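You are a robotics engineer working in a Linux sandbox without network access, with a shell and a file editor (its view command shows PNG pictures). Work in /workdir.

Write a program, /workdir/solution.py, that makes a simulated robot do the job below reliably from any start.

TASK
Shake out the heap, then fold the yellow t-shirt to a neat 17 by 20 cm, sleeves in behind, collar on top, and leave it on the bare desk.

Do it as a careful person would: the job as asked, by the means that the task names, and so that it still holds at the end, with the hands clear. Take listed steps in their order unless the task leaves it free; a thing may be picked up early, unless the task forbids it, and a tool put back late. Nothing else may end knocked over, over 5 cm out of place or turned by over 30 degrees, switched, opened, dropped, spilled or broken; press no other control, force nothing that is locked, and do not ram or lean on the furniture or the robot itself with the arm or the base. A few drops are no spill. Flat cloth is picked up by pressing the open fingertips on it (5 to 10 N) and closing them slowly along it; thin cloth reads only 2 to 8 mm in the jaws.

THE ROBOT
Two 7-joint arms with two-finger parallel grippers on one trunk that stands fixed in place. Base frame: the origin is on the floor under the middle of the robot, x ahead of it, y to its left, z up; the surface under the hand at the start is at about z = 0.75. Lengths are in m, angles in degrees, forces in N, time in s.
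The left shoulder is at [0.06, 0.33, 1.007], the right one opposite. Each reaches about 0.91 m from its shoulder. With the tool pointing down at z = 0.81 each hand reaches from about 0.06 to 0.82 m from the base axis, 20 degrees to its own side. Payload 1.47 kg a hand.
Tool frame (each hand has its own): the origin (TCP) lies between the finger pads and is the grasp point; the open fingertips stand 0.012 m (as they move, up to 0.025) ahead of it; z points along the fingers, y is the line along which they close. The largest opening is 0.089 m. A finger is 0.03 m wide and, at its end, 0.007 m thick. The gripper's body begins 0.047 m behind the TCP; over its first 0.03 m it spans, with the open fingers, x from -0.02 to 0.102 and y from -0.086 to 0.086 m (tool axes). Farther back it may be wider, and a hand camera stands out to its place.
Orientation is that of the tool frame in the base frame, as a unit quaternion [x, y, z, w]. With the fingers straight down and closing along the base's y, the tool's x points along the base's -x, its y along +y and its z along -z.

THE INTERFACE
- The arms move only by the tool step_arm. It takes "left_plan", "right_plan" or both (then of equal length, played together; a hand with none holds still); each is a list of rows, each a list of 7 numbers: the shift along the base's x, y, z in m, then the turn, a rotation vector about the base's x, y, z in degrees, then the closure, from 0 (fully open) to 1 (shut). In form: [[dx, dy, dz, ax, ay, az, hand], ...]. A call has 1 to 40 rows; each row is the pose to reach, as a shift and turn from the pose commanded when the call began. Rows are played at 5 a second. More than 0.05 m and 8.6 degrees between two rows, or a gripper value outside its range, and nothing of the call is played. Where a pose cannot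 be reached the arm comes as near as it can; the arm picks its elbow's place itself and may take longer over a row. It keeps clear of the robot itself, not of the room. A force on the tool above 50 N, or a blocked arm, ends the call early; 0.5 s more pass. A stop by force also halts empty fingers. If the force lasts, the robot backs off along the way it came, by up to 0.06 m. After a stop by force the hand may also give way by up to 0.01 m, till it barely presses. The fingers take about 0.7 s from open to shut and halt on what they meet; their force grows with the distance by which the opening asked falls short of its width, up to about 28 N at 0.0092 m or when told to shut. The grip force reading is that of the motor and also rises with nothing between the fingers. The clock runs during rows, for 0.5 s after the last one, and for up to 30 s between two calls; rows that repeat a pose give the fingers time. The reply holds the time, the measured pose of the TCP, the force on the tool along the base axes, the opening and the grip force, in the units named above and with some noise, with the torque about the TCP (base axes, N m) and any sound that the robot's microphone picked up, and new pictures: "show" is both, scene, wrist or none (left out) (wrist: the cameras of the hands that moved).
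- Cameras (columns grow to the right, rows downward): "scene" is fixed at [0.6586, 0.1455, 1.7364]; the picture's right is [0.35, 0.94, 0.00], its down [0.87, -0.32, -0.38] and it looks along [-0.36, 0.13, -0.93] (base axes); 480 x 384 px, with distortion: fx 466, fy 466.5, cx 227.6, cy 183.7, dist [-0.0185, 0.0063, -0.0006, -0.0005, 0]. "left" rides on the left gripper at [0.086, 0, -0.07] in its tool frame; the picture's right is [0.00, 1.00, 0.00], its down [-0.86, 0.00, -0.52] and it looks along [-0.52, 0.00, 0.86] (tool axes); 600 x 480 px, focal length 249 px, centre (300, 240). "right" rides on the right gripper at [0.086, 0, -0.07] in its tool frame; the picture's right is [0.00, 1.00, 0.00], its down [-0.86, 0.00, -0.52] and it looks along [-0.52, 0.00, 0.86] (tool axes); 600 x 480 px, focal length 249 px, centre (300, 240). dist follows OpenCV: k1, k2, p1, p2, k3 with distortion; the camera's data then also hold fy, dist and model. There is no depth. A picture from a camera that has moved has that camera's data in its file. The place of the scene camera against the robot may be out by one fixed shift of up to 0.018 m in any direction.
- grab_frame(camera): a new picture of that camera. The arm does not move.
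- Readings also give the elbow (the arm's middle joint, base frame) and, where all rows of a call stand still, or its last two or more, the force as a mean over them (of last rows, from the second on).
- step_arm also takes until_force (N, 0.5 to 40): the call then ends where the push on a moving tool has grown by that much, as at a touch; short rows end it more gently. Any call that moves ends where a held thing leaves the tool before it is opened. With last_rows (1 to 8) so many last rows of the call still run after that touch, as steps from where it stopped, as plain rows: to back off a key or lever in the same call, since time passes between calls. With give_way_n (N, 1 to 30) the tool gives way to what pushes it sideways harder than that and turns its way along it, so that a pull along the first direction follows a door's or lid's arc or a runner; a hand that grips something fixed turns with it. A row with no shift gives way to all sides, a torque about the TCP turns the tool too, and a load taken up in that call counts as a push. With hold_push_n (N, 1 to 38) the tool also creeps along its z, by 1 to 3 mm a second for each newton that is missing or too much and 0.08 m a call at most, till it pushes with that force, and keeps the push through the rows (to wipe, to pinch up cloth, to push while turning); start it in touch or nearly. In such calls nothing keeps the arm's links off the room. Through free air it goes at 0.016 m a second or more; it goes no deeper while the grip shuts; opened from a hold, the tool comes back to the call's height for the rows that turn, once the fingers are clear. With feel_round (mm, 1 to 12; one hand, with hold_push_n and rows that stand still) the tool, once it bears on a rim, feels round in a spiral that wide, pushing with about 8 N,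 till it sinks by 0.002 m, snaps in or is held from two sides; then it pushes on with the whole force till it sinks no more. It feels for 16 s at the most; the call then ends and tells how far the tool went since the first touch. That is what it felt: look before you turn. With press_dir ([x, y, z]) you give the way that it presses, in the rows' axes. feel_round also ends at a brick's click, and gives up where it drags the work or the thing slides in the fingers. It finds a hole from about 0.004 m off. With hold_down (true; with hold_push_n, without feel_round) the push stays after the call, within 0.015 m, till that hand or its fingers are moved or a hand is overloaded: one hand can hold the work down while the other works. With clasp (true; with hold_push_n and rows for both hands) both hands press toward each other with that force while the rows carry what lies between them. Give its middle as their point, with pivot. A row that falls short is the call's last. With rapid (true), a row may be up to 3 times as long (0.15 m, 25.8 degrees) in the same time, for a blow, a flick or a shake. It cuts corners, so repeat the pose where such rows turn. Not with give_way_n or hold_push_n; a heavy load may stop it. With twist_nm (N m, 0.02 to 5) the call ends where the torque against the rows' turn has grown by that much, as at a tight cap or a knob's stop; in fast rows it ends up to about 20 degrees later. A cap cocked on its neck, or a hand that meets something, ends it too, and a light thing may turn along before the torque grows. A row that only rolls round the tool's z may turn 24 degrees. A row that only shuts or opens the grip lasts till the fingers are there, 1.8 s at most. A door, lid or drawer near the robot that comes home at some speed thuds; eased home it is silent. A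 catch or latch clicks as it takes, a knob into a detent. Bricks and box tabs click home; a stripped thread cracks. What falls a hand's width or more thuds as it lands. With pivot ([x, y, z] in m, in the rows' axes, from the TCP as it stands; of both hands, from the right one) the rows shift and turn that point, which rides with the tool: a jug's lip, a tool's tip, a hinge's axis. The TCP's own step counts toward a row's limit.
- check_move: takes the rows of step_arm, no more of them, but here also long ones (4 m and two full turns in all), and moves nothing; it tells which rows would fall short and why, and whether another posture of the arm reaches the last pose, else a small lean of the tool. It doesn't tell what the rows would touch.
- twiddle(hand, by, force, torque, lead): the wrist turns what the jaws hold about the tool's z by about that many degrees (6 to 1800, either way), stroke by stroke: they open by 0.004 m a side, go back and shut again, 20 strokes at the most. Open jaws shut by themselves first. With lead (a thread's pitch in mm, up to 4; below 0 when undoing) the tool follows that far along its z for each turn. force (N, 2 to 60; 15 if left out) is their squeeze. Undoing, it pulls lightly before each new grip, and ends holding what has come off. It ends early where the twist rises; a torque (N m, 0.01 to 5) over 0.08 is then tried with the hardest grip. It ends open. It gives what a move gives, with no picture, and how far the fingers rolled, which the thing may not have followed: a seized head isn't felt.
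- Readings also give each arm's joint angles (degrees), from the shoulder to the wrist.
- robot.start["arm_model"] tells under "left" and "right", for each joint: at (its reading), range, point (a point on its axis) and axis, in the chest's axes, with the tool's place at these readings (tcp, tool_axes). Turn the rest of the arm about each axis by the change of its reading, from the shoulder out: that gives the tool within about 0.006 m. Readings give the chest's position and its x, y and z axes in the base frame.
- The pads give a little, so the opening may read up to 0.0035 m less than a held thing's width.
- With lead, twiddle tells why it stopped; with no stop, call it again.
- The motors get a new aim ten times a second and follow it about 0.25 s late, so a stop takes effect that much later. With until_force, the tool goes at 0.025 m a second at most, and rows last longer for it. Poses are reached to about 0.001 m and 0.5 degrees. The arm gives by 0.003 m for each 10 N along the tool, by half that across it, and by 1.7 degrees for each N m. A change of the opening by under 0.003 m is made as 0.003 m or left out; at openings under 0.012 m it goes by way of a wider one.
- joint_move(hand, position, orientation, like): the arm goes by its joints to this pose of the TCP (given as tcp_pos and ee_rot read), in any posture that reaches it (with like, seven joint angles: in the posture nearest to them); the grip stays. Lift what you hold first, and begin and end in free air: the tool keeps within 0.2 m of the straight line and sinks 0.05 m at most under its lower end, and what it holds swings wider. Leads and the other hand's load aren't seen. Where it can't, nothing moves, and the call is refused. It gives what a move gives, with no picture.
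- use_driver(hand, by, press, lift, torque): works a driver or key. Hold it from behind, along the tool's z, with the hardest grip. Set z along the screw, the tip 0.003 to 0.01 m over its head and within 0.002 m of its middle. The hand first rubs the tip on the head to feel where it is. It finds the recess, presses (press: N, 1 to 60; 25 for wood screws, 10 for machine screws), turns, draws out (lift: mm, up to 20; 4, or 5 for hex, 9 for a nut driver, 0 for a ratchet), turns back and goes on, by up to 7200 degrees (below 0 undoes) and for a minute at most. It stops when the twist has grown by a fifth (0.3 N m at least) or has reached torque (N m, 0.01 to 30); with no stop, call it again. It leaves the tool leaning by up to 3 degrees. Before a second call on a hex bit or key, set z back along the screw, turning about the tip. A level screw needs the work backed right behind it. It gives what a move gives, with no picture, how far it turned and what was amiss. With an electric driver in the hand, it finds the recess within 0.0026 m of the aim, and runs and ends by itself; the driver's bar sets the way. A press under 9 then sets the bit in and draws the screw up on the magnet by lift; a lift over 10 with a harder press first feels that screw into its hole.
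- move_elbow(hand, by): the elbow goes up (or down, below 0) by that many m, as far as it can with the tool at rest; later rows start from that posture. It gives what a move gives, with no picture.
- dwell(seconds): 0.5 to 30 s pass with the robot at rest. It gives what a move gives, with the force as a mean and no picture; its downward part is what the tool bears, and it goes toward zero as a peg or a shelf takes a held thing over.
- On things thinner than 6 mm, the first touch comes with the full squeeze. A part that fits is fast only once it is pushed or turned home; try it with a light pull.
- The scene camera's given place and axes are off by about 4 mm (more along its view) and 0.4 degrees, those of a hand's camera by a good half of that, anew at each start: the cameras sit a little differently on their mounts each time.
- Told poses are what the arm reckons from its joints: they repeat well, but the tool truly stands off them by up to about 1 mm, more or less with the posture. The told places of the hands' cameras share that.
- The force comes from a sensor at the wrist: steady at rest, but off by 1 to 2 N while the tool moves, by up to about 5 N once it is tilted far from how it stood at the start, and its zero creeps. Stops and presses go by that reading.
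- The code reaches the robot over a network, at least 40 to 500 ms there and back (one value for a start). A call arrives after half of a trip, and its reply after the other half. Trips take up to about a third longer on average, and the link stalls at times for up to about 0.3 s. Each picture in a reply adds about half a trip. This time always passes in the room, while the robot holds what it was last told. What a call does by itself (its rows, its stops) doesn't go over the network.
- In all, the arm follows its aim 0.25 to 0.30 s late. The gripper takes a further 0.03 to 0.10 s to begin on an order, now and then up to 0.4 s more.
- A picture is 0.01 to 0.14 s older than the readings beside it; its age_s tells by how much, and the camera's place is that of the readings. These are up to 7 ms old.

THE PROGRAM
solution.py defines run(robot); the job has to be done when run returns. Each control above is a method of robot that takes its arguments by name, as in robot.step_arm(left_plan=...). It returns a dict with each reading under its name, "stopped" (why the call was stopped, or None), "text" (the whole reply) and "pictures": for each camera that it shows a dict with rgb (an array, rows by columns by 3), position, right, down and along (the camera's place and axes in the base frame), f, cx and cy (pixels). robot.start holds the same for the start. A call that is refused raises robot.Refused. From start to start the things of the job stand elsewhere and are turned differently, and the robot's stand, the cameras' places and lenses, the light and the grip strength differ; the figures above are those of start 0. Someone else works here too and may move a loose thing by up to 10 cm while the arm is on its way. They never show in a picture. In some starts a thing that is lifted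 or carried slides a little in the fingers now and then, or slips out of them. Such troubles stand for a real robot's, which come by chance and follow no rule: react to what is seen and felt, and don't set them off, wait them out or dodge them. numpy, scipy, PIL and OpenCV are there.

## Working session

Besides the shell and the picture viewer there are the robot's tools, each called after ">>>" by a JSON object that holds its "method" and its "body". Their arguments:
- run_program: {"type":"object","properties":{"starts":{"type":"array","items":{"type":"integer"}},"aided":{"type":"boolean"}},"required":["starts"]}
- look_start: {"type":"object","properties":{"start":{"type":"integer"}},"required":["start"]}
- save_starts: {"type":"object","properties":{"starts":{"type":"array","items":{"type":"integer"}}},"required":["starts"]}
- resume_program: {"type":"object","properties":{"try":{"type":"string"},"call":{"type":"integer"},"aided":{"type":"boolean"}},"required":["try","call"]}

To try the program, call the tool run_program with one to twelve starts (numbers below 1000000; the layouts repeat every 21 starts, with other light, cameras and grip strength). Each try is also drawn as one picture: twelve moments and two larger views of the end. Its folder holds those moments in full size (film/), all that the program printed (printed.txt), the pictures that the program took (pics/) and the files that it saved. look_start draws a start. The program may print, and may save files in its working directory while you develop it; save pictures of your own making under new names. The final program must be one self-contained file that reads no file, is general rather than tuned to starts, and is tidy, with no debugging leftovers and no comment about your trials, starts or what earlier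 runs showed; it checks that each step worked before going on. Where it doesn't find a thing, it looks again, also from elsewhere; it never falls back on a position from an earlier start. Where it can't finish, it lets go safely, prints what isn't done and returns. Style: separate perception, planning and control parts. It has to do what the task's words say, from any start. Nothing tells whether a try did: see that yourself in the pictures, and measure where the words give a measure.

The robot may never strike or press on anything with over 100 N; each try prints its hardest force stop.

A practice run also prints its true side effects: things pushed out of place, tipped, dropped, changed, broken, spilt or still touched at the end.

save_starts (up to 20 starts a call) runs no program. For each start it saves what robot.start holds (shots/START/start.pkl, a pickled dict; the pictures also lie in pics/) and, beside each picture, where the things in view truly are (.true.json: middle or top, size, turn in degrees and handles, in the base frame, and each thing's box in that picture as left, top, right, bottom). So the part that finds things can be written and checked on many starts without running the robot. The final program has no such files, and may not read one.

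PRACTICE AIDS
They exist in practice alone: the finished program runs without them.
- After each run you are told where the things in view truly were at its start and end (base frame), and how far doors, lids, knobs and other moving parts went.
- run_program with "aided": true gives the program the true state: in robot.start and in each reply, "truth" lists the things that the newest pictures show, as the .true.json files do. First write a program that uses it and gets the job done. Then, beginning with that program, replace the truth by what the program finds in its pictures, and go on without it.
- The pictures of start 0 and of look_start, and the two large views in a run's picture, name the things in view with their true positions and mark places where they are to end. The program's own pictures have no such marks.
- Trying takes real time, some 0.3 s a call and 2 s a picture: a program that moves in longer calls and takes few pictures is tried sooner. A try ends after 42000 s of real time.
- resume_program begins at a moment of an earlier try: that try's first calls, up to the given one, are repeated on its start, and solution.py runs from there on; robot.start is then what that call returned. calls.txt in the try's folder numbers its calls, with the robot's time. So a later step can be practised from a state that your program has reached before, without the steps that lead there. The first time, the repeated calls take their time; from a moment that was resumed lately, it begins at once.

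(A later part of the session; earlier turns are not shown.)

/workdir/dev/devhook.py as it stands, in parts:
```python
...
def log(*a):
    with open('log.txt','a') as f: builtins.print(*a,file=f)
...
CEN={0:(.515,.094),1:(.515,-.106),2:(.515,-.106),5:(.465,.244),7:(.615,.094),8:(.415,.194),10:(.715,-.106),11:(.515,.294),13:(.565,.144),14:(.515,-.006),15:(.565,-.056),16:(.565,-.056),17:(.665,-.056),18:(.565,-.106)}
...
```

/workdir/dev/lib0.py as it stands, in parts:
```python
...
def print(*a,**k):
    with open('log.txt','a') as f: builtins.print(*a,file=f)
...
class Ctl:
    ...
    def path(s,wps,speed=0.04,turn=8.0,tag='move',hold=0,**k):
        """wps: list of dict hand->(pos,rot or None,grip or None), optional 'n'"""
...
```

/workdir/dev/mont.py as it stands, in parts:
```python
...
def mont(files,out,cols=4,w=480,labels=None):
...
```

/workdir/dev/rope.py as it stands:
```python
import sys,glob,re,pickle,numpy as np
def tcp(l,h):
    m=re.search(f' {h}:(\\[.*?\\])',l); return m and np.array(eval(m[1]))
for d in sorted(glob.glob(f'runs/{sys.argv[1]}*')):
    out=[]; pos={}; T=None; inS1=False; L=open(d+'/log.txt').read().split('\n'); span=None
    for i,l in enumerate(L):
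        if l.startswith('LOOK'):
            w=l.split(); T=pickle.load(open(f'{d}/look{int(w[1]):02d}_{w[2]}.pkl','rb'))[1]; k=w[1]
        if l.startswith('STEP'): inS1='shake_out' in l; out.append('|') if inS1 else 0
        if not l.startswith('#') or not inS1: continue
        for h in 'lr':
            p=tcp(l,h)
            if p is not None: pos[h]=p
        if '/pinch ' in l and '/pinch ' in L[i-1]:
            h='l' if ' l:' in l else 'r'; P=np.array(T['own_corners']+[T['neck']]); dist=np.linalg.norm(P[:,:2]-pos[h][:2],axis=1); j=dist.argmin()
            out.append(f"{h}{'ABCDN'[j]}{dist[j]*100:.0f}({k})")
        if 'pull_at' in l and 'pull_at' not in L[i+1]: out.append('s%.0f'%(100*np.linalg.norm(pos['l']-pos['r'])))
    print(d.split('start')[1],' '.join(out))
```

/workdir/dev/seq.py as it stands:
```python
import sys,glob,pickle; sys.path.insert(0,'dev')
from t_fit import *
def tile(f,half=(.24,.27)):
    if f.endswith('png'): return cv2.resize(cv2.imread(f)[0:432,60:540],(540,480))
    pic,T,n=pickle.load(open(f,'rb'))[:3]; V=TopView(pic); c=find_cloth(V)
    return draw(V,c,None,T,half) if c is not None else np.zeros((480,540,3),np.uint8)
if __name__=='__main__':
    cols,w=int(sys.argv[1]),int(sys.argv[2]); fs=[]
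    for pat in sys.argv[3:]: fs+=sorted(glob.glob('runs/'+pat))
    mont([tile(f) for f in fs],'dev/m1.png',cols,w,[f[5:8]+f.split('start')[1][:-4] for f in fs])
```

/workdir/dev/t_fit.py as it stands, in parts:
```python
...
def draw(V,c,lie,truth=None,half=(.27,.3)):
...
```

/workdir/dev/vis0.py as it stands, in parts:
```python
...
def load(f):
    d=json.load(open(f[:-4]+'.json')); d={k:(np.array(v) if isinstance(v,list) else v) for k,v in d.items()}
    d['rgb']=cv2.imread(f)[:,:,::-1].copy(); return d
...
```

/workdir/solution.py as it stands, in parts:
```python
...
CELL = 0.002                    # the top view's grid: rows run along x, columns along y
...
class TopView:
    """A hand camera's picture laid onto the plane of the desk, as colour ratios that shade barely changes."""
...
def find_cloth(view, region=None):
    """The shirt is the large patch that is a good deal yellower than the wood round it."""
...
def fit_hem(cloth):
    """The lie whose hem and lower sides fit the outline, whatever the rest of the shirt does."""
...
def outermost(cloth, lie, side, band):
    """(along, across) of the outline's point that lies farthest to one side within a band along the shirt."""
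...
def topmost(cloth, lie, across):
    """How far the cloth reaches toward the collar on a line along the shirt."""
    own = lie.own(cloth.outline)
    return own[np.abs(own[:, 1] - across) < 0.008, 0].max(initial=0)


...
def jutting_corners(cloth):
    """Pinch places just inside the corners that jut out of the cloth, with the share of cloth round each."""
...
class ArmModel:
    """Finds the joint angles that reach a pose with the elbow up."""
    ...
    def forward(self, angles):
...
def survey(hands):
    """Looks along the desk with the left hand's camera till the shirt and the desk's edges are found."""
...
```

View /workdir/dev/m1.png

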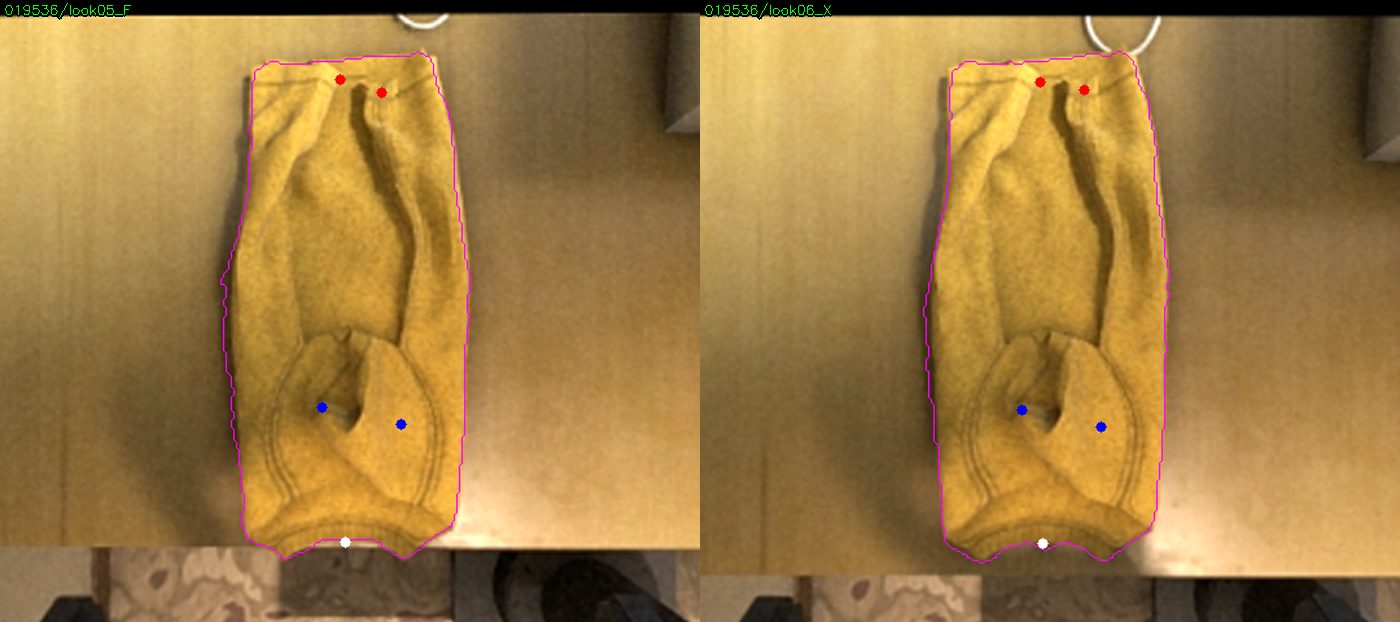

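```bash
cd /workdir; cat > dev/t_elbow2.py <<'E'
import sys,glob,re,pickle; sys.path[:0]=['.','dev']
import solution as S; from solution import *; from devhook import CEN
st=pickle.load(open(glob.glob('shots/*/start.pkl')[0],'rb')); M=ArmModel(st,'left')
for d in sorted(glob.glob(f'runs/{sys.argv[1]}*')):
    n=int(d.split('start')[1]); wall=CEN.get(n%21,(0,-.156))[1]+.64; step=''; out=[]
    for l in open(d+'/log.txt'):
        if l.startswith('STEP'): step=l.split()[1][:5]
        m=re.match(r'#(\d+) \S+ t=\S+ (\S*) l:(\[.*?\]).*?q(\[.*?\])',l)
        if m:
            q=np.array(eval(m[4])); P=M.forward(np.radians(q))[2]; e=P[3]
            if wall-e[1]<float(sys.argv[2]): out.append(f"  #{m[1]} {step} {m[2]} {np.round(eval(m[3]),2)} q{q[:4]} gap {wall-e[1]:.3f}")
    print(n,'wall %.3f'%wall,len(out)); print('\n'.join(out[:int(sys.argv[3])]))
E
python3 dev/t_elbow2.py 018 0.125 14; python3 - <<'E'
import pickle,glob,numpy as np
st=pickle.load(open(glob.glob('/workdir/shots/*/start.pkl')[0],'rb')); print(st['arm_model']['left']['range'])
E
```

```text
525 wall 0.734 0

528 wall 0.484 2
  #1  __init__/survey/raise_straight [0.43 0.17 1.13] q[ 52 -14 -23 103] gap 0.122
  #3  run/__init__/survey [0.41 0.12 1.22] q[ 35 -22   2 102] gap 0.120
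530 wall 0.884 0

536 wall 0.934 0

547 wall 0.534 2
  #110 lay_b run/lay_by_sleeves/move [0.36 0.27 0.98] q[ 40 -35 -24 144] gap 0.105
  #128 draw_ run/draw_out/move [0.3  0.3  1.03] q[ 28 -48 -15 144] gap 0.106
550 wall 0.484 10
  #1  __init__/survey/raise_straight [0.43 0.17 1.13] q[ 51 -14 -23 103] gap 0.122
  #3  run/__init__/survey [0.41 0.13 1.22] q[ 34 -22   2 102] gap 0.121
  #9  view/travel/move [0.47 0.33 1.17] q[ 18 -28 -13 115] gap 0.114
  #19 shake view/travel/move [0.47 0.33 1.17] q[ 16 -28 -11 115] gap 0.119
  #46 shake run/shake_out/move [0.4  0.28 1.12] q[ 14 -35  -3 126] gap 0.121
  #47 shake run/put_down/move [0.35 0.3  1.1 ] q[ 12 -46  -3 135] gap 0.115
  #48 shake run/put_down/move [0.35 0.3  1.1 ] q[ 12 -45  -3 134] gap 0.116
  #49 shake run/run/put_down [0.35 0.3  1.1 ] q[ 12 -45  -3 134] gap 0.116
  #50 shake run/put_down/raise_straight [0.35 0.3  1.1 ] q[ 12 -45  -3 134] gap 0.116
  #156 shake run/shake_out/move [0.35 0.3  1.1 ] q[ 13 -45  -3 134] gap 0.113
553 wall 0.734 0

554 wall 0.834 0

573 wall 0.484 1
  #3  run/__init__/survey [0.41 0.15 1.22] q[ 32 -24   1 104] gap 0.117
577 wall 0.534 0

584 wall 0.584 0

585 wall 0.534 0

[[-175.0, 175.0], [-116.0, 118.0], [-175.0, 175.0], [-3.0, 181.0], [-175.0, 175.0], [-95.0, 178.0], [-175.0, 175.0]]
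```

```bash
cd /workdir; cat > dev/t_heap.py <<'E'
import sys,glob,pickle; sys.path[:0]=['.','dev']
from t_fit import *
import solution as S
ims=[];L=[]
for d in sorted(glob.glob('runs/018*'))[:12:2]:
    f=sorted(glob.glob(d+'/look*survey.pkl'))[-1]; pic,T,n=pickle.load(open(f,'rb')); V=TopView(pic); c=find_cloth(V)
    im=draw(V,c,None,T,(.15,.15)); im=cv2.resize(im,None,fx=2,fy=2,interpolation=cv2.INTER_CUBIC)
    px=lambda p: tuple(np.round(np.array(im.shape[:2])/2-(np.array(p[:2])-c.centre)/CELL*4).astype(int)[::-1])
    for xy,sh in S.jutting_corners(c)[:5]: cv2.putText(im,'%.2f'%sh,px(xy),0,.6,(0,255,0),2)
    for p,k in zip(T['own_corners'],'ABCD'): cv2.putText(im,k,px(p),0,.9,(255,255,255),2)
    ims.append(im); L.append(d[-3:])
mont(ims,'dev/m1.png',6,315,L)
E
python3 dev/t_heap.py; python3 dev/rope.py 018
```

```text
525 | lC2(4) rA2(5) s38 lC1(6) s42 | rC5(7) lD2(8) s35 rC2(9) s42
528 | lC2(4) rD1(5) s44 | lD3(6) rB1(7) s38 lD7(8) s37 rB3(9) s36 lD2(10) s42
530 | lC1(4) rD2(5) s43 | lD0(6) rB2(7) s44 | lC1(11) rD0(12) s37 lC1(13) s43
536 | lC1(4) rD2(5) s41 | lD1(6) rB2(7) s44 | lD2(8) rB2(9) s40
547 | lC2(4) rD2(5) s39 | lD3(6) rC2(7) s37 lD2(8) s38 rB2(9) s42 | lC2(12) rD1(13) s35 lC1(14) s38 rD1(15) s39
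550 | lA2(4) | lD6(5) rC1(6) s38 | lD6(7) rA2(8) s24 lN1(9) s35 rA3(10) s36 lN3(11) s37 | lA2(12) rC2(13) s39 lA2(14) s42
553 | lC1(4) rA0(5) s43 | lD3(6) rB1(7) s44 | lD4(12) rB2(13) s39 lD7(14) s40
554 | lC2(5) rD2(6) s43 | lC1(7) rD2(8) s44 | lC0(9) rA2(10) s45 | rC3(11) lA1(12) s35 rC2(13) s44
573 | lC2(4) rD2(5) s39 | lA2(8) rC4(9) s41 | lD1(13) rB2(14) s44
577 | lC2(4) rD2(5) s41 | lD2(6) rB0(7) s37 lN4(8) s37 rB2(9) s40 | lC0(10) rA2(11) s45 | rC1(12) lA1(13) s38 rC2(14) s41
584 | lC1(4) rA3(5) s39 lC2(6) s40 | rC2(7) lD2(8) s38 rB3(9) s42 | lC2(10) rD2(11) s41 | lD1(12) rB2(13) s40
585 | lC2(4) rD1(5) s40 | lD2(6) rC3(7) s35 lD1(8) s39 | lD1(11) rB3(12) s41 | lD2(13) rB2(14) s45
```

View /workdir/dev/m1.png

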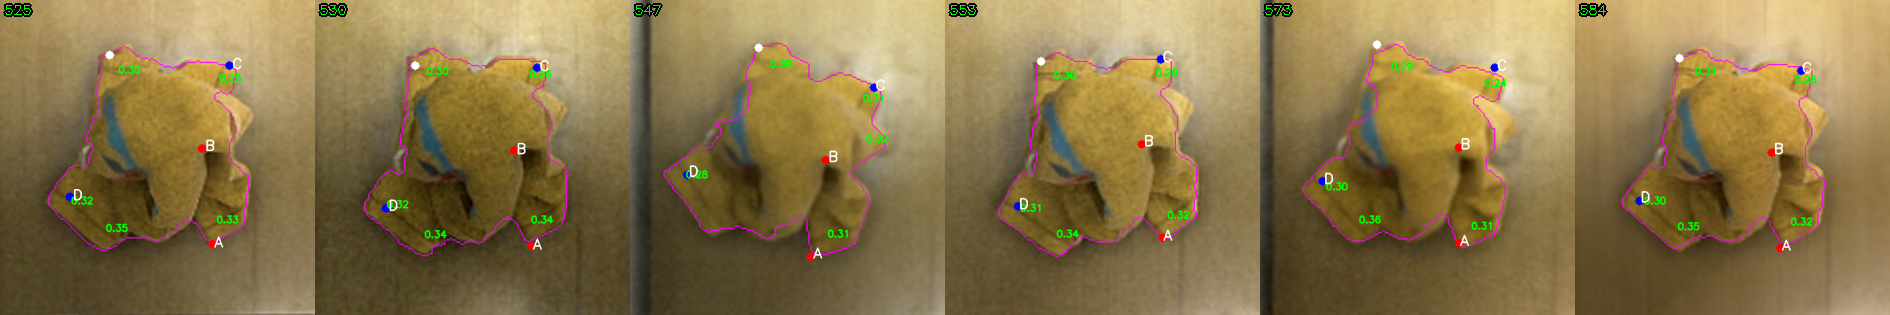

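```bash
cd /workdir; python3 dev/seq.py 7 270 '018*536/look1[012]*' '018*553/look0[89]*' '018*553/look1[02]*' '018*525/look1[01]*' '018*530/look0[89]*' '018*530/look11*' '018*573/look1[0123]*' '018*585/look09*' '018*585/look1[0156]*' '018*528/look1[123]*' '018*547/look1[01]*' '018*554/look14*'
```

```text
(no output)
```

View /workdir/dev/m1.png

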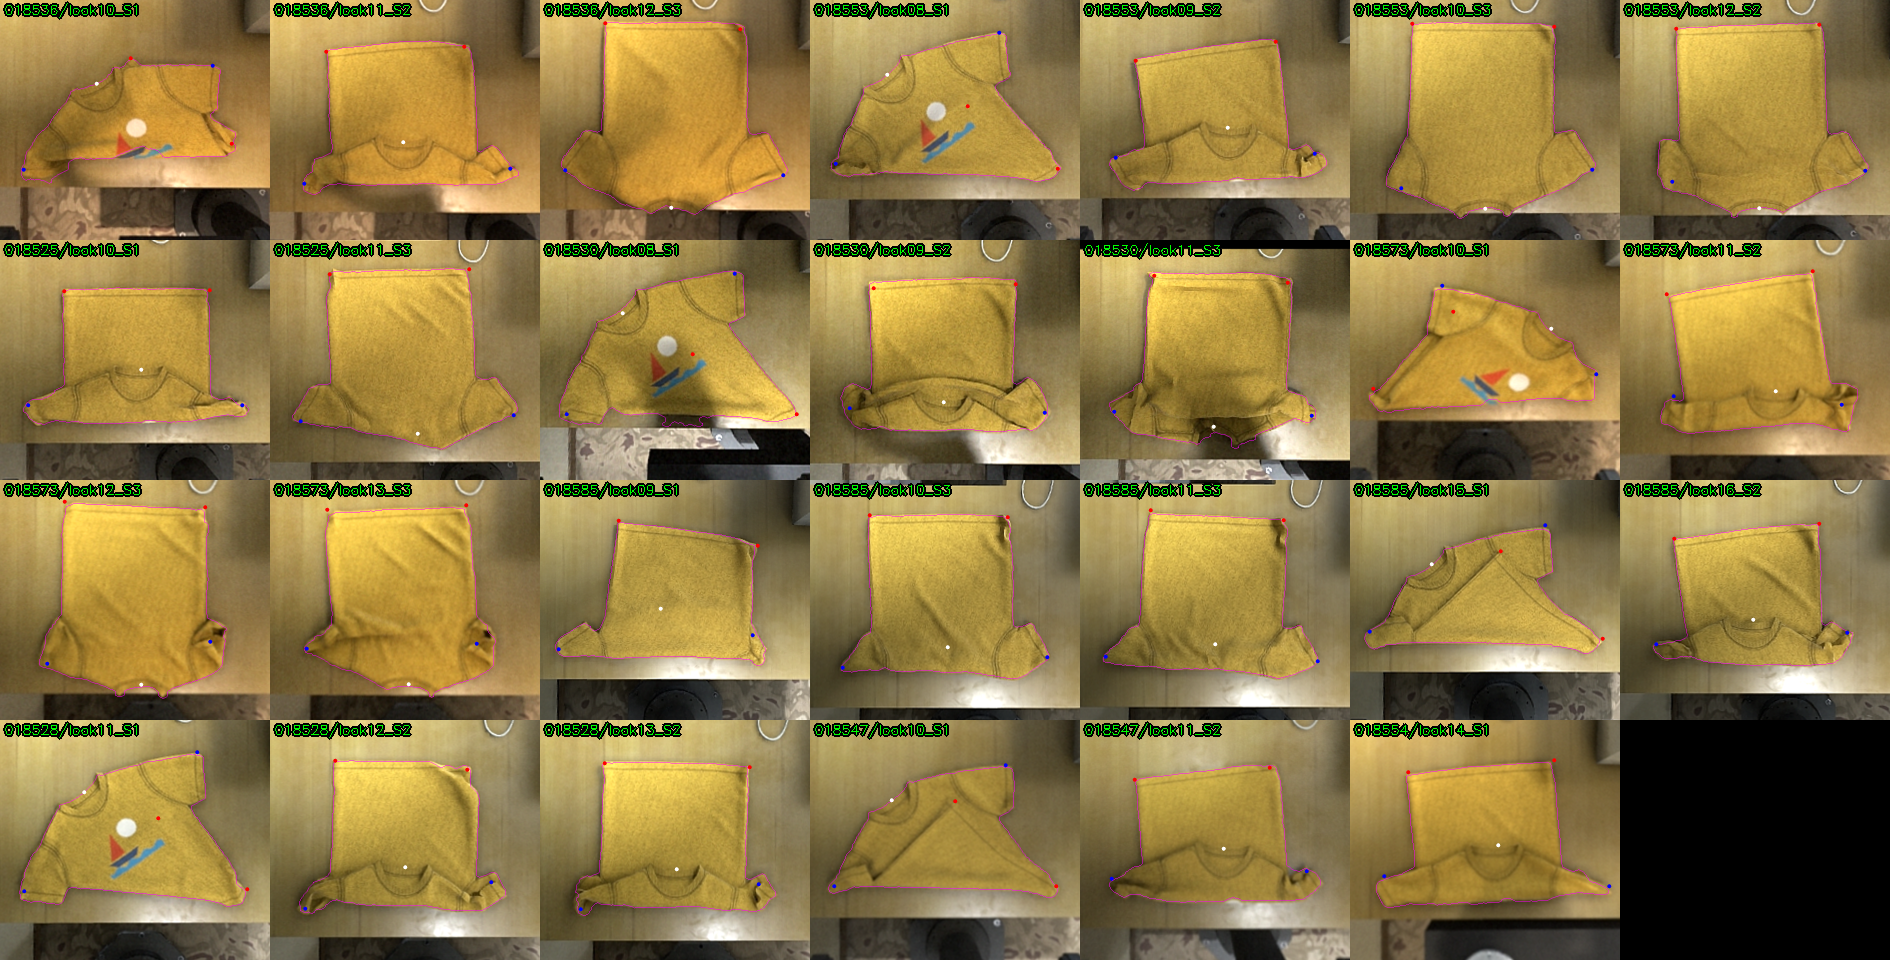

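```bash
cd /workdir; grep -n -i "hold\b\|shoulder\|sleeve" dev/exp10.py dev/exp11.py | cut -c1-260 | head -20; for d in runs/010*; do echo $d $(ls $d | grep look | tr '\n' ' '); done | cut -c1-260; grep -A19 "STEP lay_by" runs/018_start553/log.txt | tail -19 | cut -c1-250
```

```text
dev/exp10.py:108:    def by_shoulders(self,lie,cloth,half,way):
dev/exp10.py:115:        span=np.linalg.norm(pts[0]-pts[1]); log('SHOULDERS',pts,span,[reach_margin(h,above(p,0)) for h,p in zip(HANDS,pts)])
dev/exp10.py:140:                xy=J.by_shoulders(lie,cloth,half,way); lays+=1
runs/010_start253 look01_state.pkl look02_rope.pkl look03_rope.pkl look04_state.pkl look05_state.pkl look06_rope.pkl look07_state.pkl look08_state.pkl
runs/010_start276 look01_state.pkl look02_rope.pkl look03_state.pkl look04_rope.pkl look05_state.pkl look06_state.pkl look07_rope.pkl look08_state.pkl
runs/010_start299 look01_state.pkl look02_rope.pkl look03_rope.pkl look04_state.pkl look05_state.pkl look06_state.pkl look07_rope.pkl look08_rope.pkl look09_state.pkl
runs/010_start323 look01_state.pkl look02_rope.pkl look03_rope.pkl look04_state.pkl look05_state.pkl look06_state.pkl look07_rope.pkl look08_rope.pkl look09_state.pkl
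runs/010_start346 look01_state.pkl look02_rope.pkl look03_state.pkl look04_rope.pkl look05_state.pkl look06_state.pkl look07_state.pkl look08_state.pkl
runs/010_start368 look01_state.pkl look02_rope.pkl look03_state.pkl look04_state.pkl look05_state.pkl look06_state.pkl
runs/010_start393 look01_state.pkl look02_rope.pkl look03_rope.pkl look04_state.pkl look05_state.pkl look06_state.pkl look07_state.pkl
runs/010_start399 look01_state.pkl look02_rope.pkl look03_rope.pkl look04_state.pkl look05_state.pkl look06_state.pkl look07_rope.pkl look08_rope.pkl look09_state.pkl
runs/010_start434 look01_state.pkl look02_state.pkl look03_state.pkl look04_rope.pkl look05_state.pkl look06_state.pkl look07_rope.pkl look08_state.pkl look09_state.pkl look10_state.pkl look11_state.pkl
runs/010_start448 look01_state.pkl look02_rope.pkl look03_state.pkl look04_state.pkl look05_rope.pkl look06_state.pkl look07_state.pkl look08_state.pkl
runs/010_start480 look01_state.pkl look02_rope.pkl look03_rope.pkl look04_state.pkl look05_state.pkl look06_state.pkl look07_state.pkl
runs/010_start500 look01_state.pkl look02_rope.pkl look03_rope.pkl look04_state.pkl look05_state.pkl look06_state.pkl look07_state.pkl look08_rope.pkl look09_rope.pkl look10_state.pkl
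#115 [3461] t=257.6 pinch/travel/move l:[0.4805, 0.446, 0.801] F[-0.3, 0.0, 0.0] w0.0343 g0.1 q[-7, 10, -8, 136, 3, 34, -2] r:[0.4747, 0.1017, 0.801] F[-0.2, -0.1, 0.2] w0.0348 g0.0 q[32, 37, 18, 95, -14, 50, 8]
#116 [3476] t=259.5 lay_by_sleeves/pinch/move l:[0.4804, 0.4461, 0.7799] F[0.0, 0.5, 1.6] w0.0343 g0.0 q[-7, 13, -8, 136, 4, 31, -3]
#117 [3504] t=261.6 lay_by_sleeves/pinch/move r:[0.4761, 0.1017, 0.7772] F[0.1, -0.1, 1.8] w0.0348 g0.1 q[32, 40, 17, 95, -14, 48, 9]
#118 [3532] t=263.5 run/lay_by_sleeves/pinch l:[0.4816, 0.4447, 0.7794] F[-0.2, -2.0, 7.4] w0.0127 g1.4 q[-7, 13, -8, 136, 4, 30, -2] r:[0.477, 0.1027, 0.7771] F[0.6, 0.4, 5.7] w0.0127 g1.6 q[32, 40, 17, 95, -15, 47, 9]
#119 [3550] t=264.5 run/lay_by_sleeves/pinch l:[0.4803, 0.4456, 0.7807] F[0.2, -0.8, 1.3] w0.0041 g7.4 q[-7, 13, -8, 136, 4, 31, -3] r:[0.4756, 0.1017, 0.7778] F[-0.4, 1.0, 1.6] w0.0041 g10.6 q[32, 40, 17, 95, -14, 47, 9]
#120 [3576] t=266.2 run/lay_by_sleeves/move l:[0.4797, 0.4457, 0.9745] F[0.1, -1.1, 0.0] w0.0041 g6.7 q[-6, -7, -9, 123, -1, 64, 1] r:[0.4763, 0.1022, 0.9736] F[0.2, 0.9, -0.3] w0.0041 g10.6 q[31, 27, 20, 82, -10, 73, 6]
#121 [3609] t=268.9 stretch/pull_at/move l:[0.565, 0.4356, 1.2527] F[-0.3, -0.2, -0.2] w0.0041 g6.8 q[-6, 8, -7, 62, 1, 97, 1] r:[0.5595, 0.126, 1.25] F[0.2, 0.4, -0.4] w0.0041 g10.4 q[30, 22, 19, 56, -10, 68, 6]
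#122 [3623] t=270.0 stretch/pull_at/move l:[0.5646, 0.4405, 1.2541] F[-0.5, -0.1, 0.0] w0.0041 g6.4 q[-6, 8, -7, 62, 0, 97, 1] r:[0.5598, 0.1216, 1.2496] F[0.4, 0.5, -0.2] w0.0041 g10.4 q[29, 20, 19, 59, -10, 66, 5]
#123 [3635] t=271.1 stretch/pull_at/move l:[0.566, 0.4462, 1.2529] F[-0.3, -0.2, 0.1] w0.0041 g7.3 q[-6, 8, -8, 62, 1, 97, 0] r:[0.5594, 0.1144, 1.2502] F[0.1, 0.6, -0.3] w0.0041 g10.1 q[28, 19, 19, 61, -9, 66, 4]
#124 [3649] t=272.2 stretch/pull_at/move l:[0.5643, 0.4523, 1.2538] F[-0.1, -0.5, -0.2] w0.0041 g6.7 q[-7, 8, -8, 62, 1, 97, 0] r:[0.5597, 0.1093, 1.2496] F[0.4, 1.1, -0.2] w0.0041 g10.4 q[28, 19, 19, 61, -9, 66, 4]
#125 [3663] t=273.3 stretch/pull_at/move l:[0.5651, 0.459, 1.2528] F[0.0, -2.0, 0.3] w0.0041 g7.3 q[-7, 9, -8, 61, 1, 97, -2] r:[0.5599, 0.1031, 1.2497] F[0.2, 2.0, -0.5] w0.0041 g10.8 q[26, 17, 19, 64, -7, 65, 3]
#126 [3690] t=275.4 run/lay_by_sleeves/shake l:[0.5636, 0.4589, 1.2552] F[-0.9, -2.1, 1.2] w0.0041 g6.6 q[-8, 10, -8, 60, 2, 98, -2] r:[0.5576, 0.1022, 1.2544] F[-0.7, 1.8, 0.9] w0.0041 g10.5 q[26, 16, 19, 64, -7, 65, 3]
#127 [3719] t=277.8 lay_by_sleeves/lay/move l:[0.7798, 0.4576, 1.0993] F[-0.7, -2.0, 0.4] w0.0041 g7.3 q[-6, 30, -6, 66, 4, 54, -2] r:[0.7751, 0.1028, 1.0893] F[0.2, 2.7, -0.6] w0.0041 g10.8 q[25, 44, 10, 61, -14, 21, 8]
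#128 [3764] t=280.9 lay_by_sleeves/lay/move l:[0.4701, 0.4599, 0.7862] F[0.4, -0.9, 0.7] w0.0041 g6.5 q[-8, 11, -9, 137, 3, 32, -2] r:[0.4695, 0.1112, 0.7864] F[0.1, 1.0, 0.0] w0.0036 g10.5 q[34, 39, 16, 94, -13, 48, 8]
#129 [3775] t=282.2 lay/let_go/move l:[0.47, 0.4602, 0.786] F[-0.1, 0.0, 0.3] w0.03 g0.0 q[-8, 12, -9, 137, 3, 32, -2] r:[0.4702, 0.1111, 0.7856] F[-0.1, -0.1, 0.4] w0.0295 g0.1 q[34, 39, 16, 94, -13, 49, 8]
#130 [3782] t=283.7 lay/let_go/move l:[0.4696, 0.4607, 0.8553] F[0.1, 0.0, -0.2] w0.03 g0.1 q[-8, 2, -10, 135, 0, 43, 0] r:[0.4697, 0.1113, 0.8552] F[0.1, -0.2, 0.0] w0.0295 g0.1 q[33, 33, 17, 92, -11, 57, 7]
#131 [3785] t=287.5 view/travel/move l:[0.48, 0.2849, 1.1731] F[-0.5, 0.0, 0.1] w0.0888 g0.0 q[2, -24, 4, 113, 0, 72, 6] r:[0.3458, -0.361, 1.1043] F[0.0, 0.0, 0.4] w0.0888 g0.0 q[5, -46, -7, 134, -5, 81, 0]
#132 grab_frame left
LOOK 12 S2 call 132
```

```bash
cd /workdir; sed -n 106,145p dev/exp10.py | cut -c1-220; python3 - <<'E'
import glob,re,sys
sys.path.insert(0,'dev')
from seq import *
ims=[];L=[]
for d in sorted(glob.glob('runs/010*')):
    t=open(d+'/log.txt').read()
    for m in re.finditer(r'SHOULDERS(.*)\n(?:.*\n)*?.*LOOK (\d+)',t):
        f=glob.glob(d+'/look%02d*'%int(m[2]))[0]; n=int(d.split('start')[1]); ims.append(tile(f)); L.append(f'{n} v{(n//21)%4} {m[2]}')
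mont(ims,'dev/m1.png',8,235,L)
E
```

```text
        self.lay(end,-1,0.26,span)
        return end+(0.13,0)
    def by_shoulders(self,lie,cloth,half,way):
        H=self.hands; D=self.desk
        a=np.interp(half,HALF_OUTLINE[:2:-1,1],HALF_OUTLINE[:2:-1,0])-0.02
        pts=sorted([lie.place((a,s*half)) for s in (1,-1)],key=lambda p:-p[1])
        for i,p in enumerate(pts):
            f=DistanceField(cloth.mask,GRID_CORNER); d=f(cloth.points); ok=cloth.points[(d<-0.013)&(d>-0.022)]
            pts[i]=ok[np.argmin(np.linalg.norm(ok-p,axis=1))]
        span=np.linalg.norm(pts[0]-pts[1]); log('SHOULDERS',pts,span,[reach_margin(h,above(p,0)) for h,p in zip(HANDS,pts)])
        self.pinch(reaching_both({h:above(p,0.002) for h,p in zip(HANDS,pts)}))
        L=a
        end=laying_place(D,D.near+(0.025+L if way>0 else D.far-D.near-0.04-L),way,L,2*half-0.02,0.215); log('END',end)
        hang=np.array([max(0.36,D.near+0.15),end[1]])
        H.move(reaching_both({h:above(p,0.2) for h,p in zip(HANDS,pts)}))
        span=self.stretch(hang,0.48,span-0.05,2*half+0.04)
        self.shake(HANDS,1)
        self.lay(end,way,L,span)
        return np.array([(D.near+D.far)/2,end[1]])
def job(robot):
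    J=Job(robot); n=startno()//21; J.tried=[]
    J.var.update(opening=(0.035,0.027)[n%2],close='abc'[n%3],minturn=(n//2)%2); log('VAR',J.var)
    J.survey(); D=J.desk
    xy=np.array([(D.near+D.far)/2,D.left-0.3]); lays=0; halves=[0.085,0.115,0.15,0.18]
    for it in range(9):
        try:
            cloth=J.look(xy,tag='state'); xy=cloth.centre
            if cloth.area<0.035: lie=None
            else:
                lie=min((fit_lie(cloth,c) for c in (False,True)),key=lambda l:l.error+0.002*l.creased); log('LIE',lie.numbers.round(3),round(lie.error,4),round(lie.worst,3),'area',round(cloth.area,4),'print',cloth.print_
            if lays>=3 or robot._r and J.hands.reading['time_s']>260: break
            T=robot.shirt; N,C,Dd=np.array(T['neck'][:2]),*np.array(T['own_corners'])[2:,:2]
            if lie is not None and lie.error<0.014 and np.linalg.norm(lie.place((0.365,0))-N)<0.05:
                way=(1,-1)[(n//4+lays)%2]; half=halves[(n+lays)%4]; log('LAY',way,half)
                xy=J.by_shoulders(lie,cloth,half,way); lays+=1
            else: xy=J.open_out(cloth)
        except Setback as e:
            log('SETBACK',e); J.let_go(HANDS)
    print('lays',lays)
def run(robot): guard(job,robot)Traceback (most recent call last):
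  File "<stdin>", line 9, in <module>
  File "/workdir/dev/mont.py", line 10, in mont
    h=max(i.shape[0] for i in ims)
ValueError: max() iterable argument is empty
```

View /workdir/dev/m1.png

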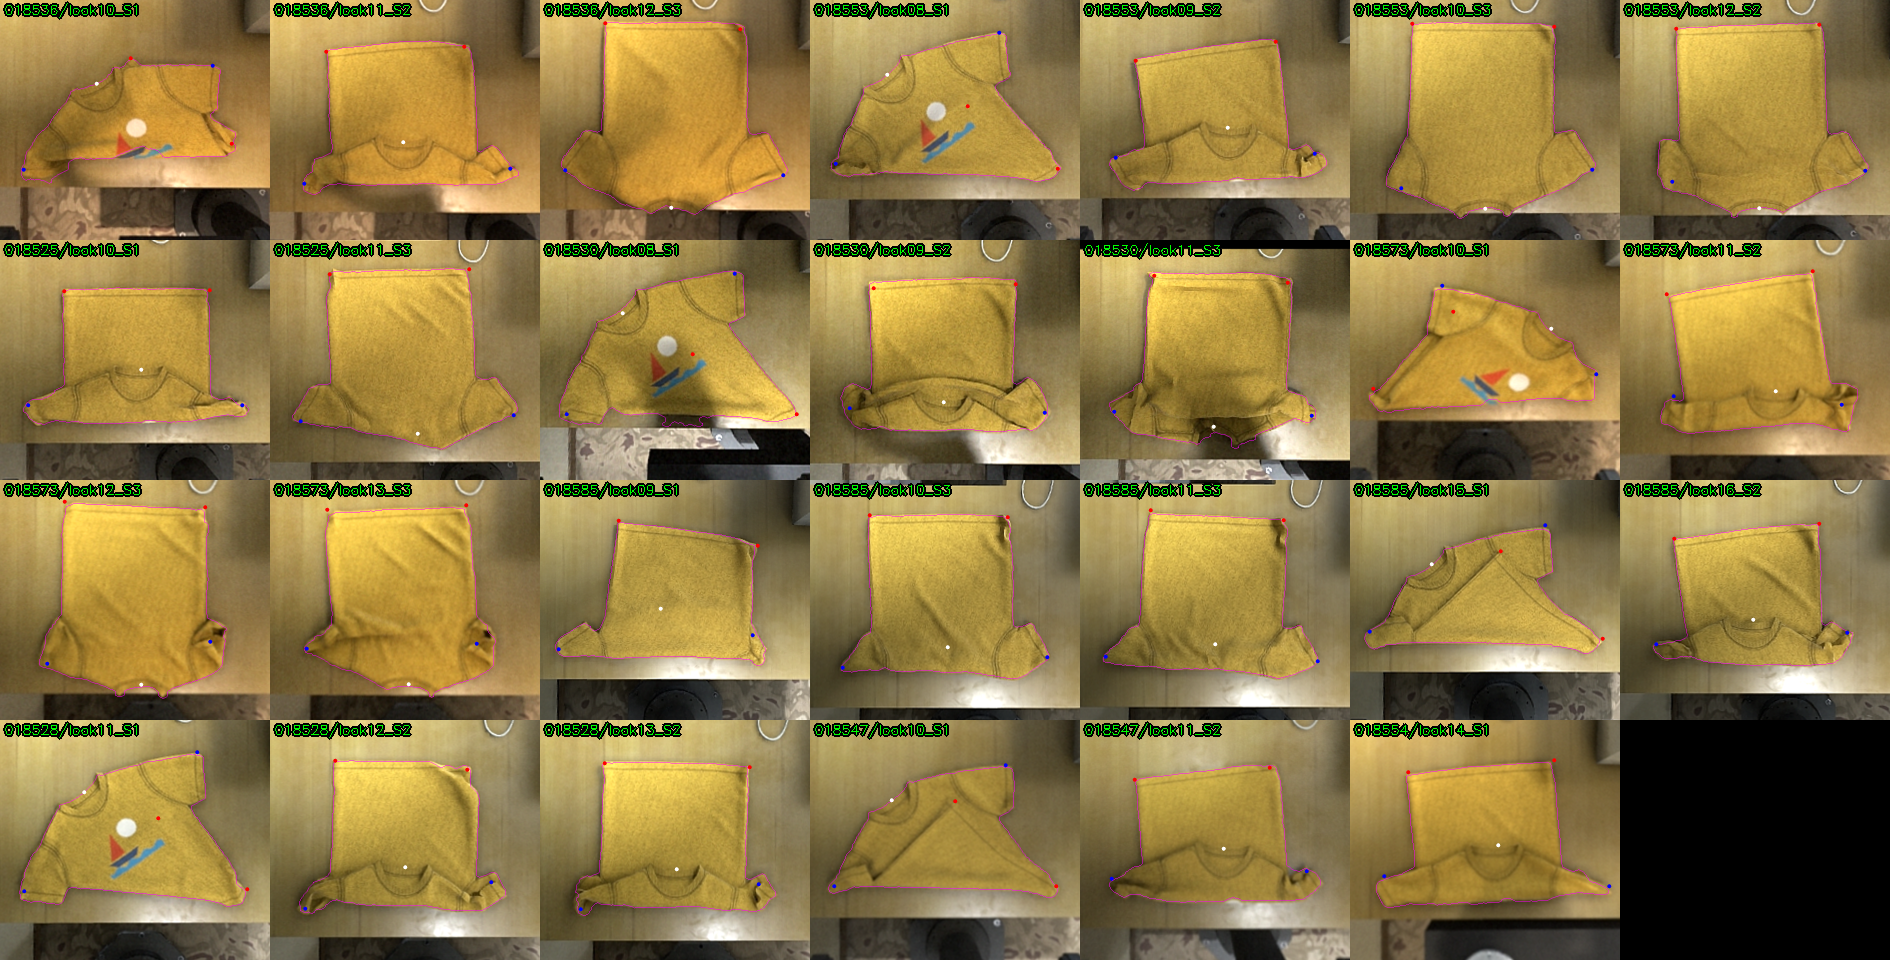

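```bash
cd /workdir; python3 - <<'E'
import glob,re,sys,pickle
sys.path.insert(0,'dev')
from seq import *
ims=[];L=[]
for d in sorted(glob.glob('runs/010*')):
    looks=[(pickle.load(open(f,'rb'))[2],f) for f in sorted(glob.glob(d+'/look*'))]; n=0
    for l in open(d+'/log.txt'):
        if l[0]=='#': n=int(l.split()[0][1:])
        if l.startswith('LAY'):
            f=[f for k,f in looks if k>n]
            if f: ims.append(tile(f[0])); L.append(d[-3:]+' '+l[4:-1]+' '+f[0][-12:-10])
mont(ims,'dev/m1.png',8,235,L)
E
```

```text
(no output)
```

View /workdir/dev/m1.png

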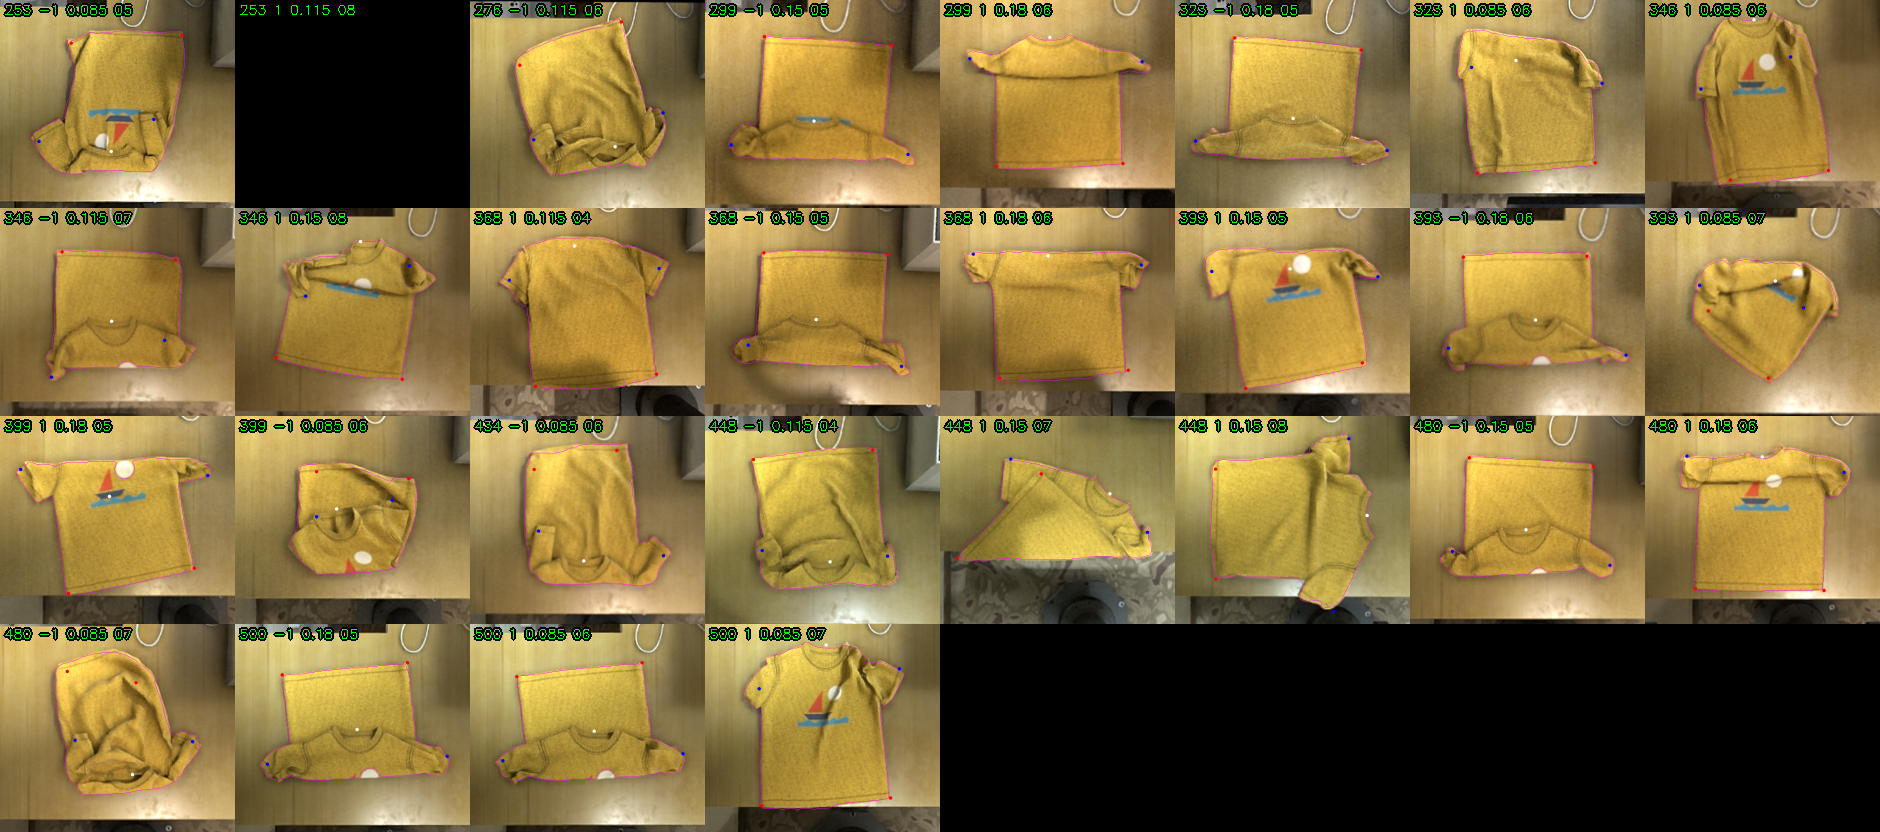

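```bash
cd /workdir; python3 - <<'E'
import glob,re,sys,pickle,numpy as np
for d in sorted(glob.glob('runs/018*'))[:7]:
    cur=[];out=[]
    for l in open(d+'/log.txt'):
        if 'pull_at' in l:
            P=[np.array(eval(x)) for x in re.findall(r'[lr]:(\[.*?\])',l)]; F=[np.array(eval(x)) for x in re.findall(r'F(\[.*?\])',l)]; W=re.findall(r' w(\S+)',l)
            cur.append((np.linalg.norm(P[0]-P[1]),(F[1][1]-F[0][1])/2))
        elif cur: out.append('%.0f:'%(100*cur[0][0])+' '.join('%.1f'%f for s,f in cur)+' w'+'/'.join('%.0f'%(1e3*float(w)) for w in W)); cur=[]
    print(d[-3:],' | '.join(out))
sys.path[:0]=['.','dev']
from solution import *
for f in ['536/look12','553/look10','553/look11','553/look12','525/look11','573/look12','573/look13','585/look10','530/look11']:
    pic,T,n=pickle.load(open(glob.glob('runs/018_start'+f+'*')[0],'rb')); c=find_cloth(TopView(pic)); h=fit_hem(c)
    print(f,[round(1e3*topmost(c,h,a)) for a in (-.1,-.065,-.045,0,.045,.065,.1)],[np.round(1e3*outermost(c,h,s,(0,.4))) for s in(-1,1)],[round(1e3*outermost(c,h,s,(.235,.26))[1]) for s in(-1,1)])
E
```

```text
525 31:0.0 0.0 0.2 0.2 0.5 0.6 1.0 w3/4 | 32:0.1 0.1 -0.0 -0.0 -0.1 0.0 0.1 0.5 0.8 1.4 w3/4 | 28:-0.2 0.0 -0.1 0.0 0.2 0.4 1.1 w4/4 | 36:0.1 0.0 0.0 0.1 0.7 1.1 w4/4
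528 35:0.1 -0.1 0.2 0.2 0.3 0.2 0.6 1.0 1.9 w3/4 | 28:-0.3 -0.2 0.1 -0.1 -0.1 0.1 -0.0 0.3 0.9 w5/3 | 30:-0.1 -0.1 0.1 0.1 0.0 0.3 0.9 w5/3 | 29:-0.1 -0.0 0.0 0.2 0.0 0.4 1.2 w4/4 | 35:0.0 0.2 0.2 0.3 0.4 1.0 w4/4 | 31:-0.1 0.2 0.9 w4/4 | 31:0.0 -0.1 0.1 0.4 1.4 w4/7
530 36:0.4 0.6 0.3 0.5 0.7 1.3 2.1 w4/6 | 36:0.2 0.4 0.1 0.2 0.6 0.6 1.0 1.5 w4/4 | 31:0.3 0.3 0.9 1.4 w2/2 | 33:-0.0 0.3 0.5 0.6 0.9 w4/4 | 29:0.1 0.3 0.6 0.4 0.2 0.2 0.5 0.4 0.5 0.8 0.8 1.0 1.4 w4/4
536 35:0.1 0.2 0.2 0.5 0.6 1.3 w3/7 | 36:-0.1 0.1 0.1 0.0 0.0 0.2 0.6 1.3 w4/4 | 32:0.2 0.2 0.2 0.2 0.2 0.3 0.7 1.2 w4/4 | 31:0.0 0.0 0.6 1.1 w4/3
547 32:-0.2 0.1 0.2 0.2 0.2 0.4 0.8 w4/4 | 30:-0.0 0.1 0.2 0.0 0.2 0.7 1.6 w4/5 | 32:-0.1 0.2 0.0 0.1 0.3 0.9 w4/5 | 35:-0.1 0.1 0.3 0.1 0.2 0.3 1.1 w4/4 | 30:-0.1 w5/4 | 31:0.2 0.3 0.8 1.2 w5/4 | 28:-0.2 0.0 0.1 0.2 0.4 0.3 0.9 w5/4 | 32:-0.2 -0.2 0.0 0.1 0.3 1.1 w5/4 | 33:-0.1 -0.2 0.1 0.2 0.1 0.9 w5/4
550 29:0.3 0.3 0.3 0.5 0.6 0.5 0.8 1.1 2.0 w4/3 | 21:0.2 0.3 0.9 1.9 w3/4 | 29:0.3 0.3 0.4 0.5 1.1 1.8 w4/4 | 29:0.3 0.4 0.5 0.5 0.7 1.2 1.5 w4/4 | 31:0.2 0.4 0.3 0.4 0.7 1.2 w4/4 | 30:0.3 0.5 0.4 0.5 0.6 0.8 1.1 1.8 w5/4 | 35:0.1 0.2 0.3 0.4 0.5 0.7 1.1 w3/4
553 34:0.1 0.3 0.2 0.3 0.6 0.7 1.0 1.9 w5/6 | 34:0.2 0.2 0.2 0.2 0.5 0.6 0.6 0.9 1.6 w4/4 | 31:0.4 0.6 0.4 0.3 0.7 1.2 1.9 w3/2 | 31:0.3 0.3 0.4 0.8 2.0 w4/4 | 30:0.2 0.2 0.3 0.2 0.6 0.6 1.0 1.8 w4/4 | 30:0.1 0.3 0.2 0.5 0.2 0.3 0.6 0.7 1.2 w4/4
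536/look12 [368, 378, 384, 374, 386, 374, 354] [array([280., 229.]), array([298., 223.])] [215, 205]
553/look10 [364, 378, 392, 373, 387, 382, 360] [array([309., 190.]), array([285., 227.])] [165, 215]
553/look11 [363, 379, 391, 371, 383, 379, 361] [array([318., 195.]), array([270., 229.])] [173, 221]
553/look12 [354, 370, 384, 368, 378, 376, 357] [array([293., 195.]), array([290., 228.])] [192, 209]
525/look11 [319, 327, 329, 343, 356, 361, 354] [array([289., 222.]), array([284., 229.])] [205, 216]
573/look12 [351, 359, 369, 369, 365, 383, 360] [array([314., 183.]), array([242., 189.])] [167, 189]
573/look13 [325, 349, 360, 354, 381, 369, 355] [array([273., 201.]), array([273., 182.])] [194, 171]
585/look10 [314, 314, 313, 317, 318, 320, 327] [array([310., 201.]), array([282., 213.])] [169, 203]
530/look11 [335, 340, 343, 321, 349, 339, 316] [array([264., 213.]), array([283., 199.])] [205, 191]
```

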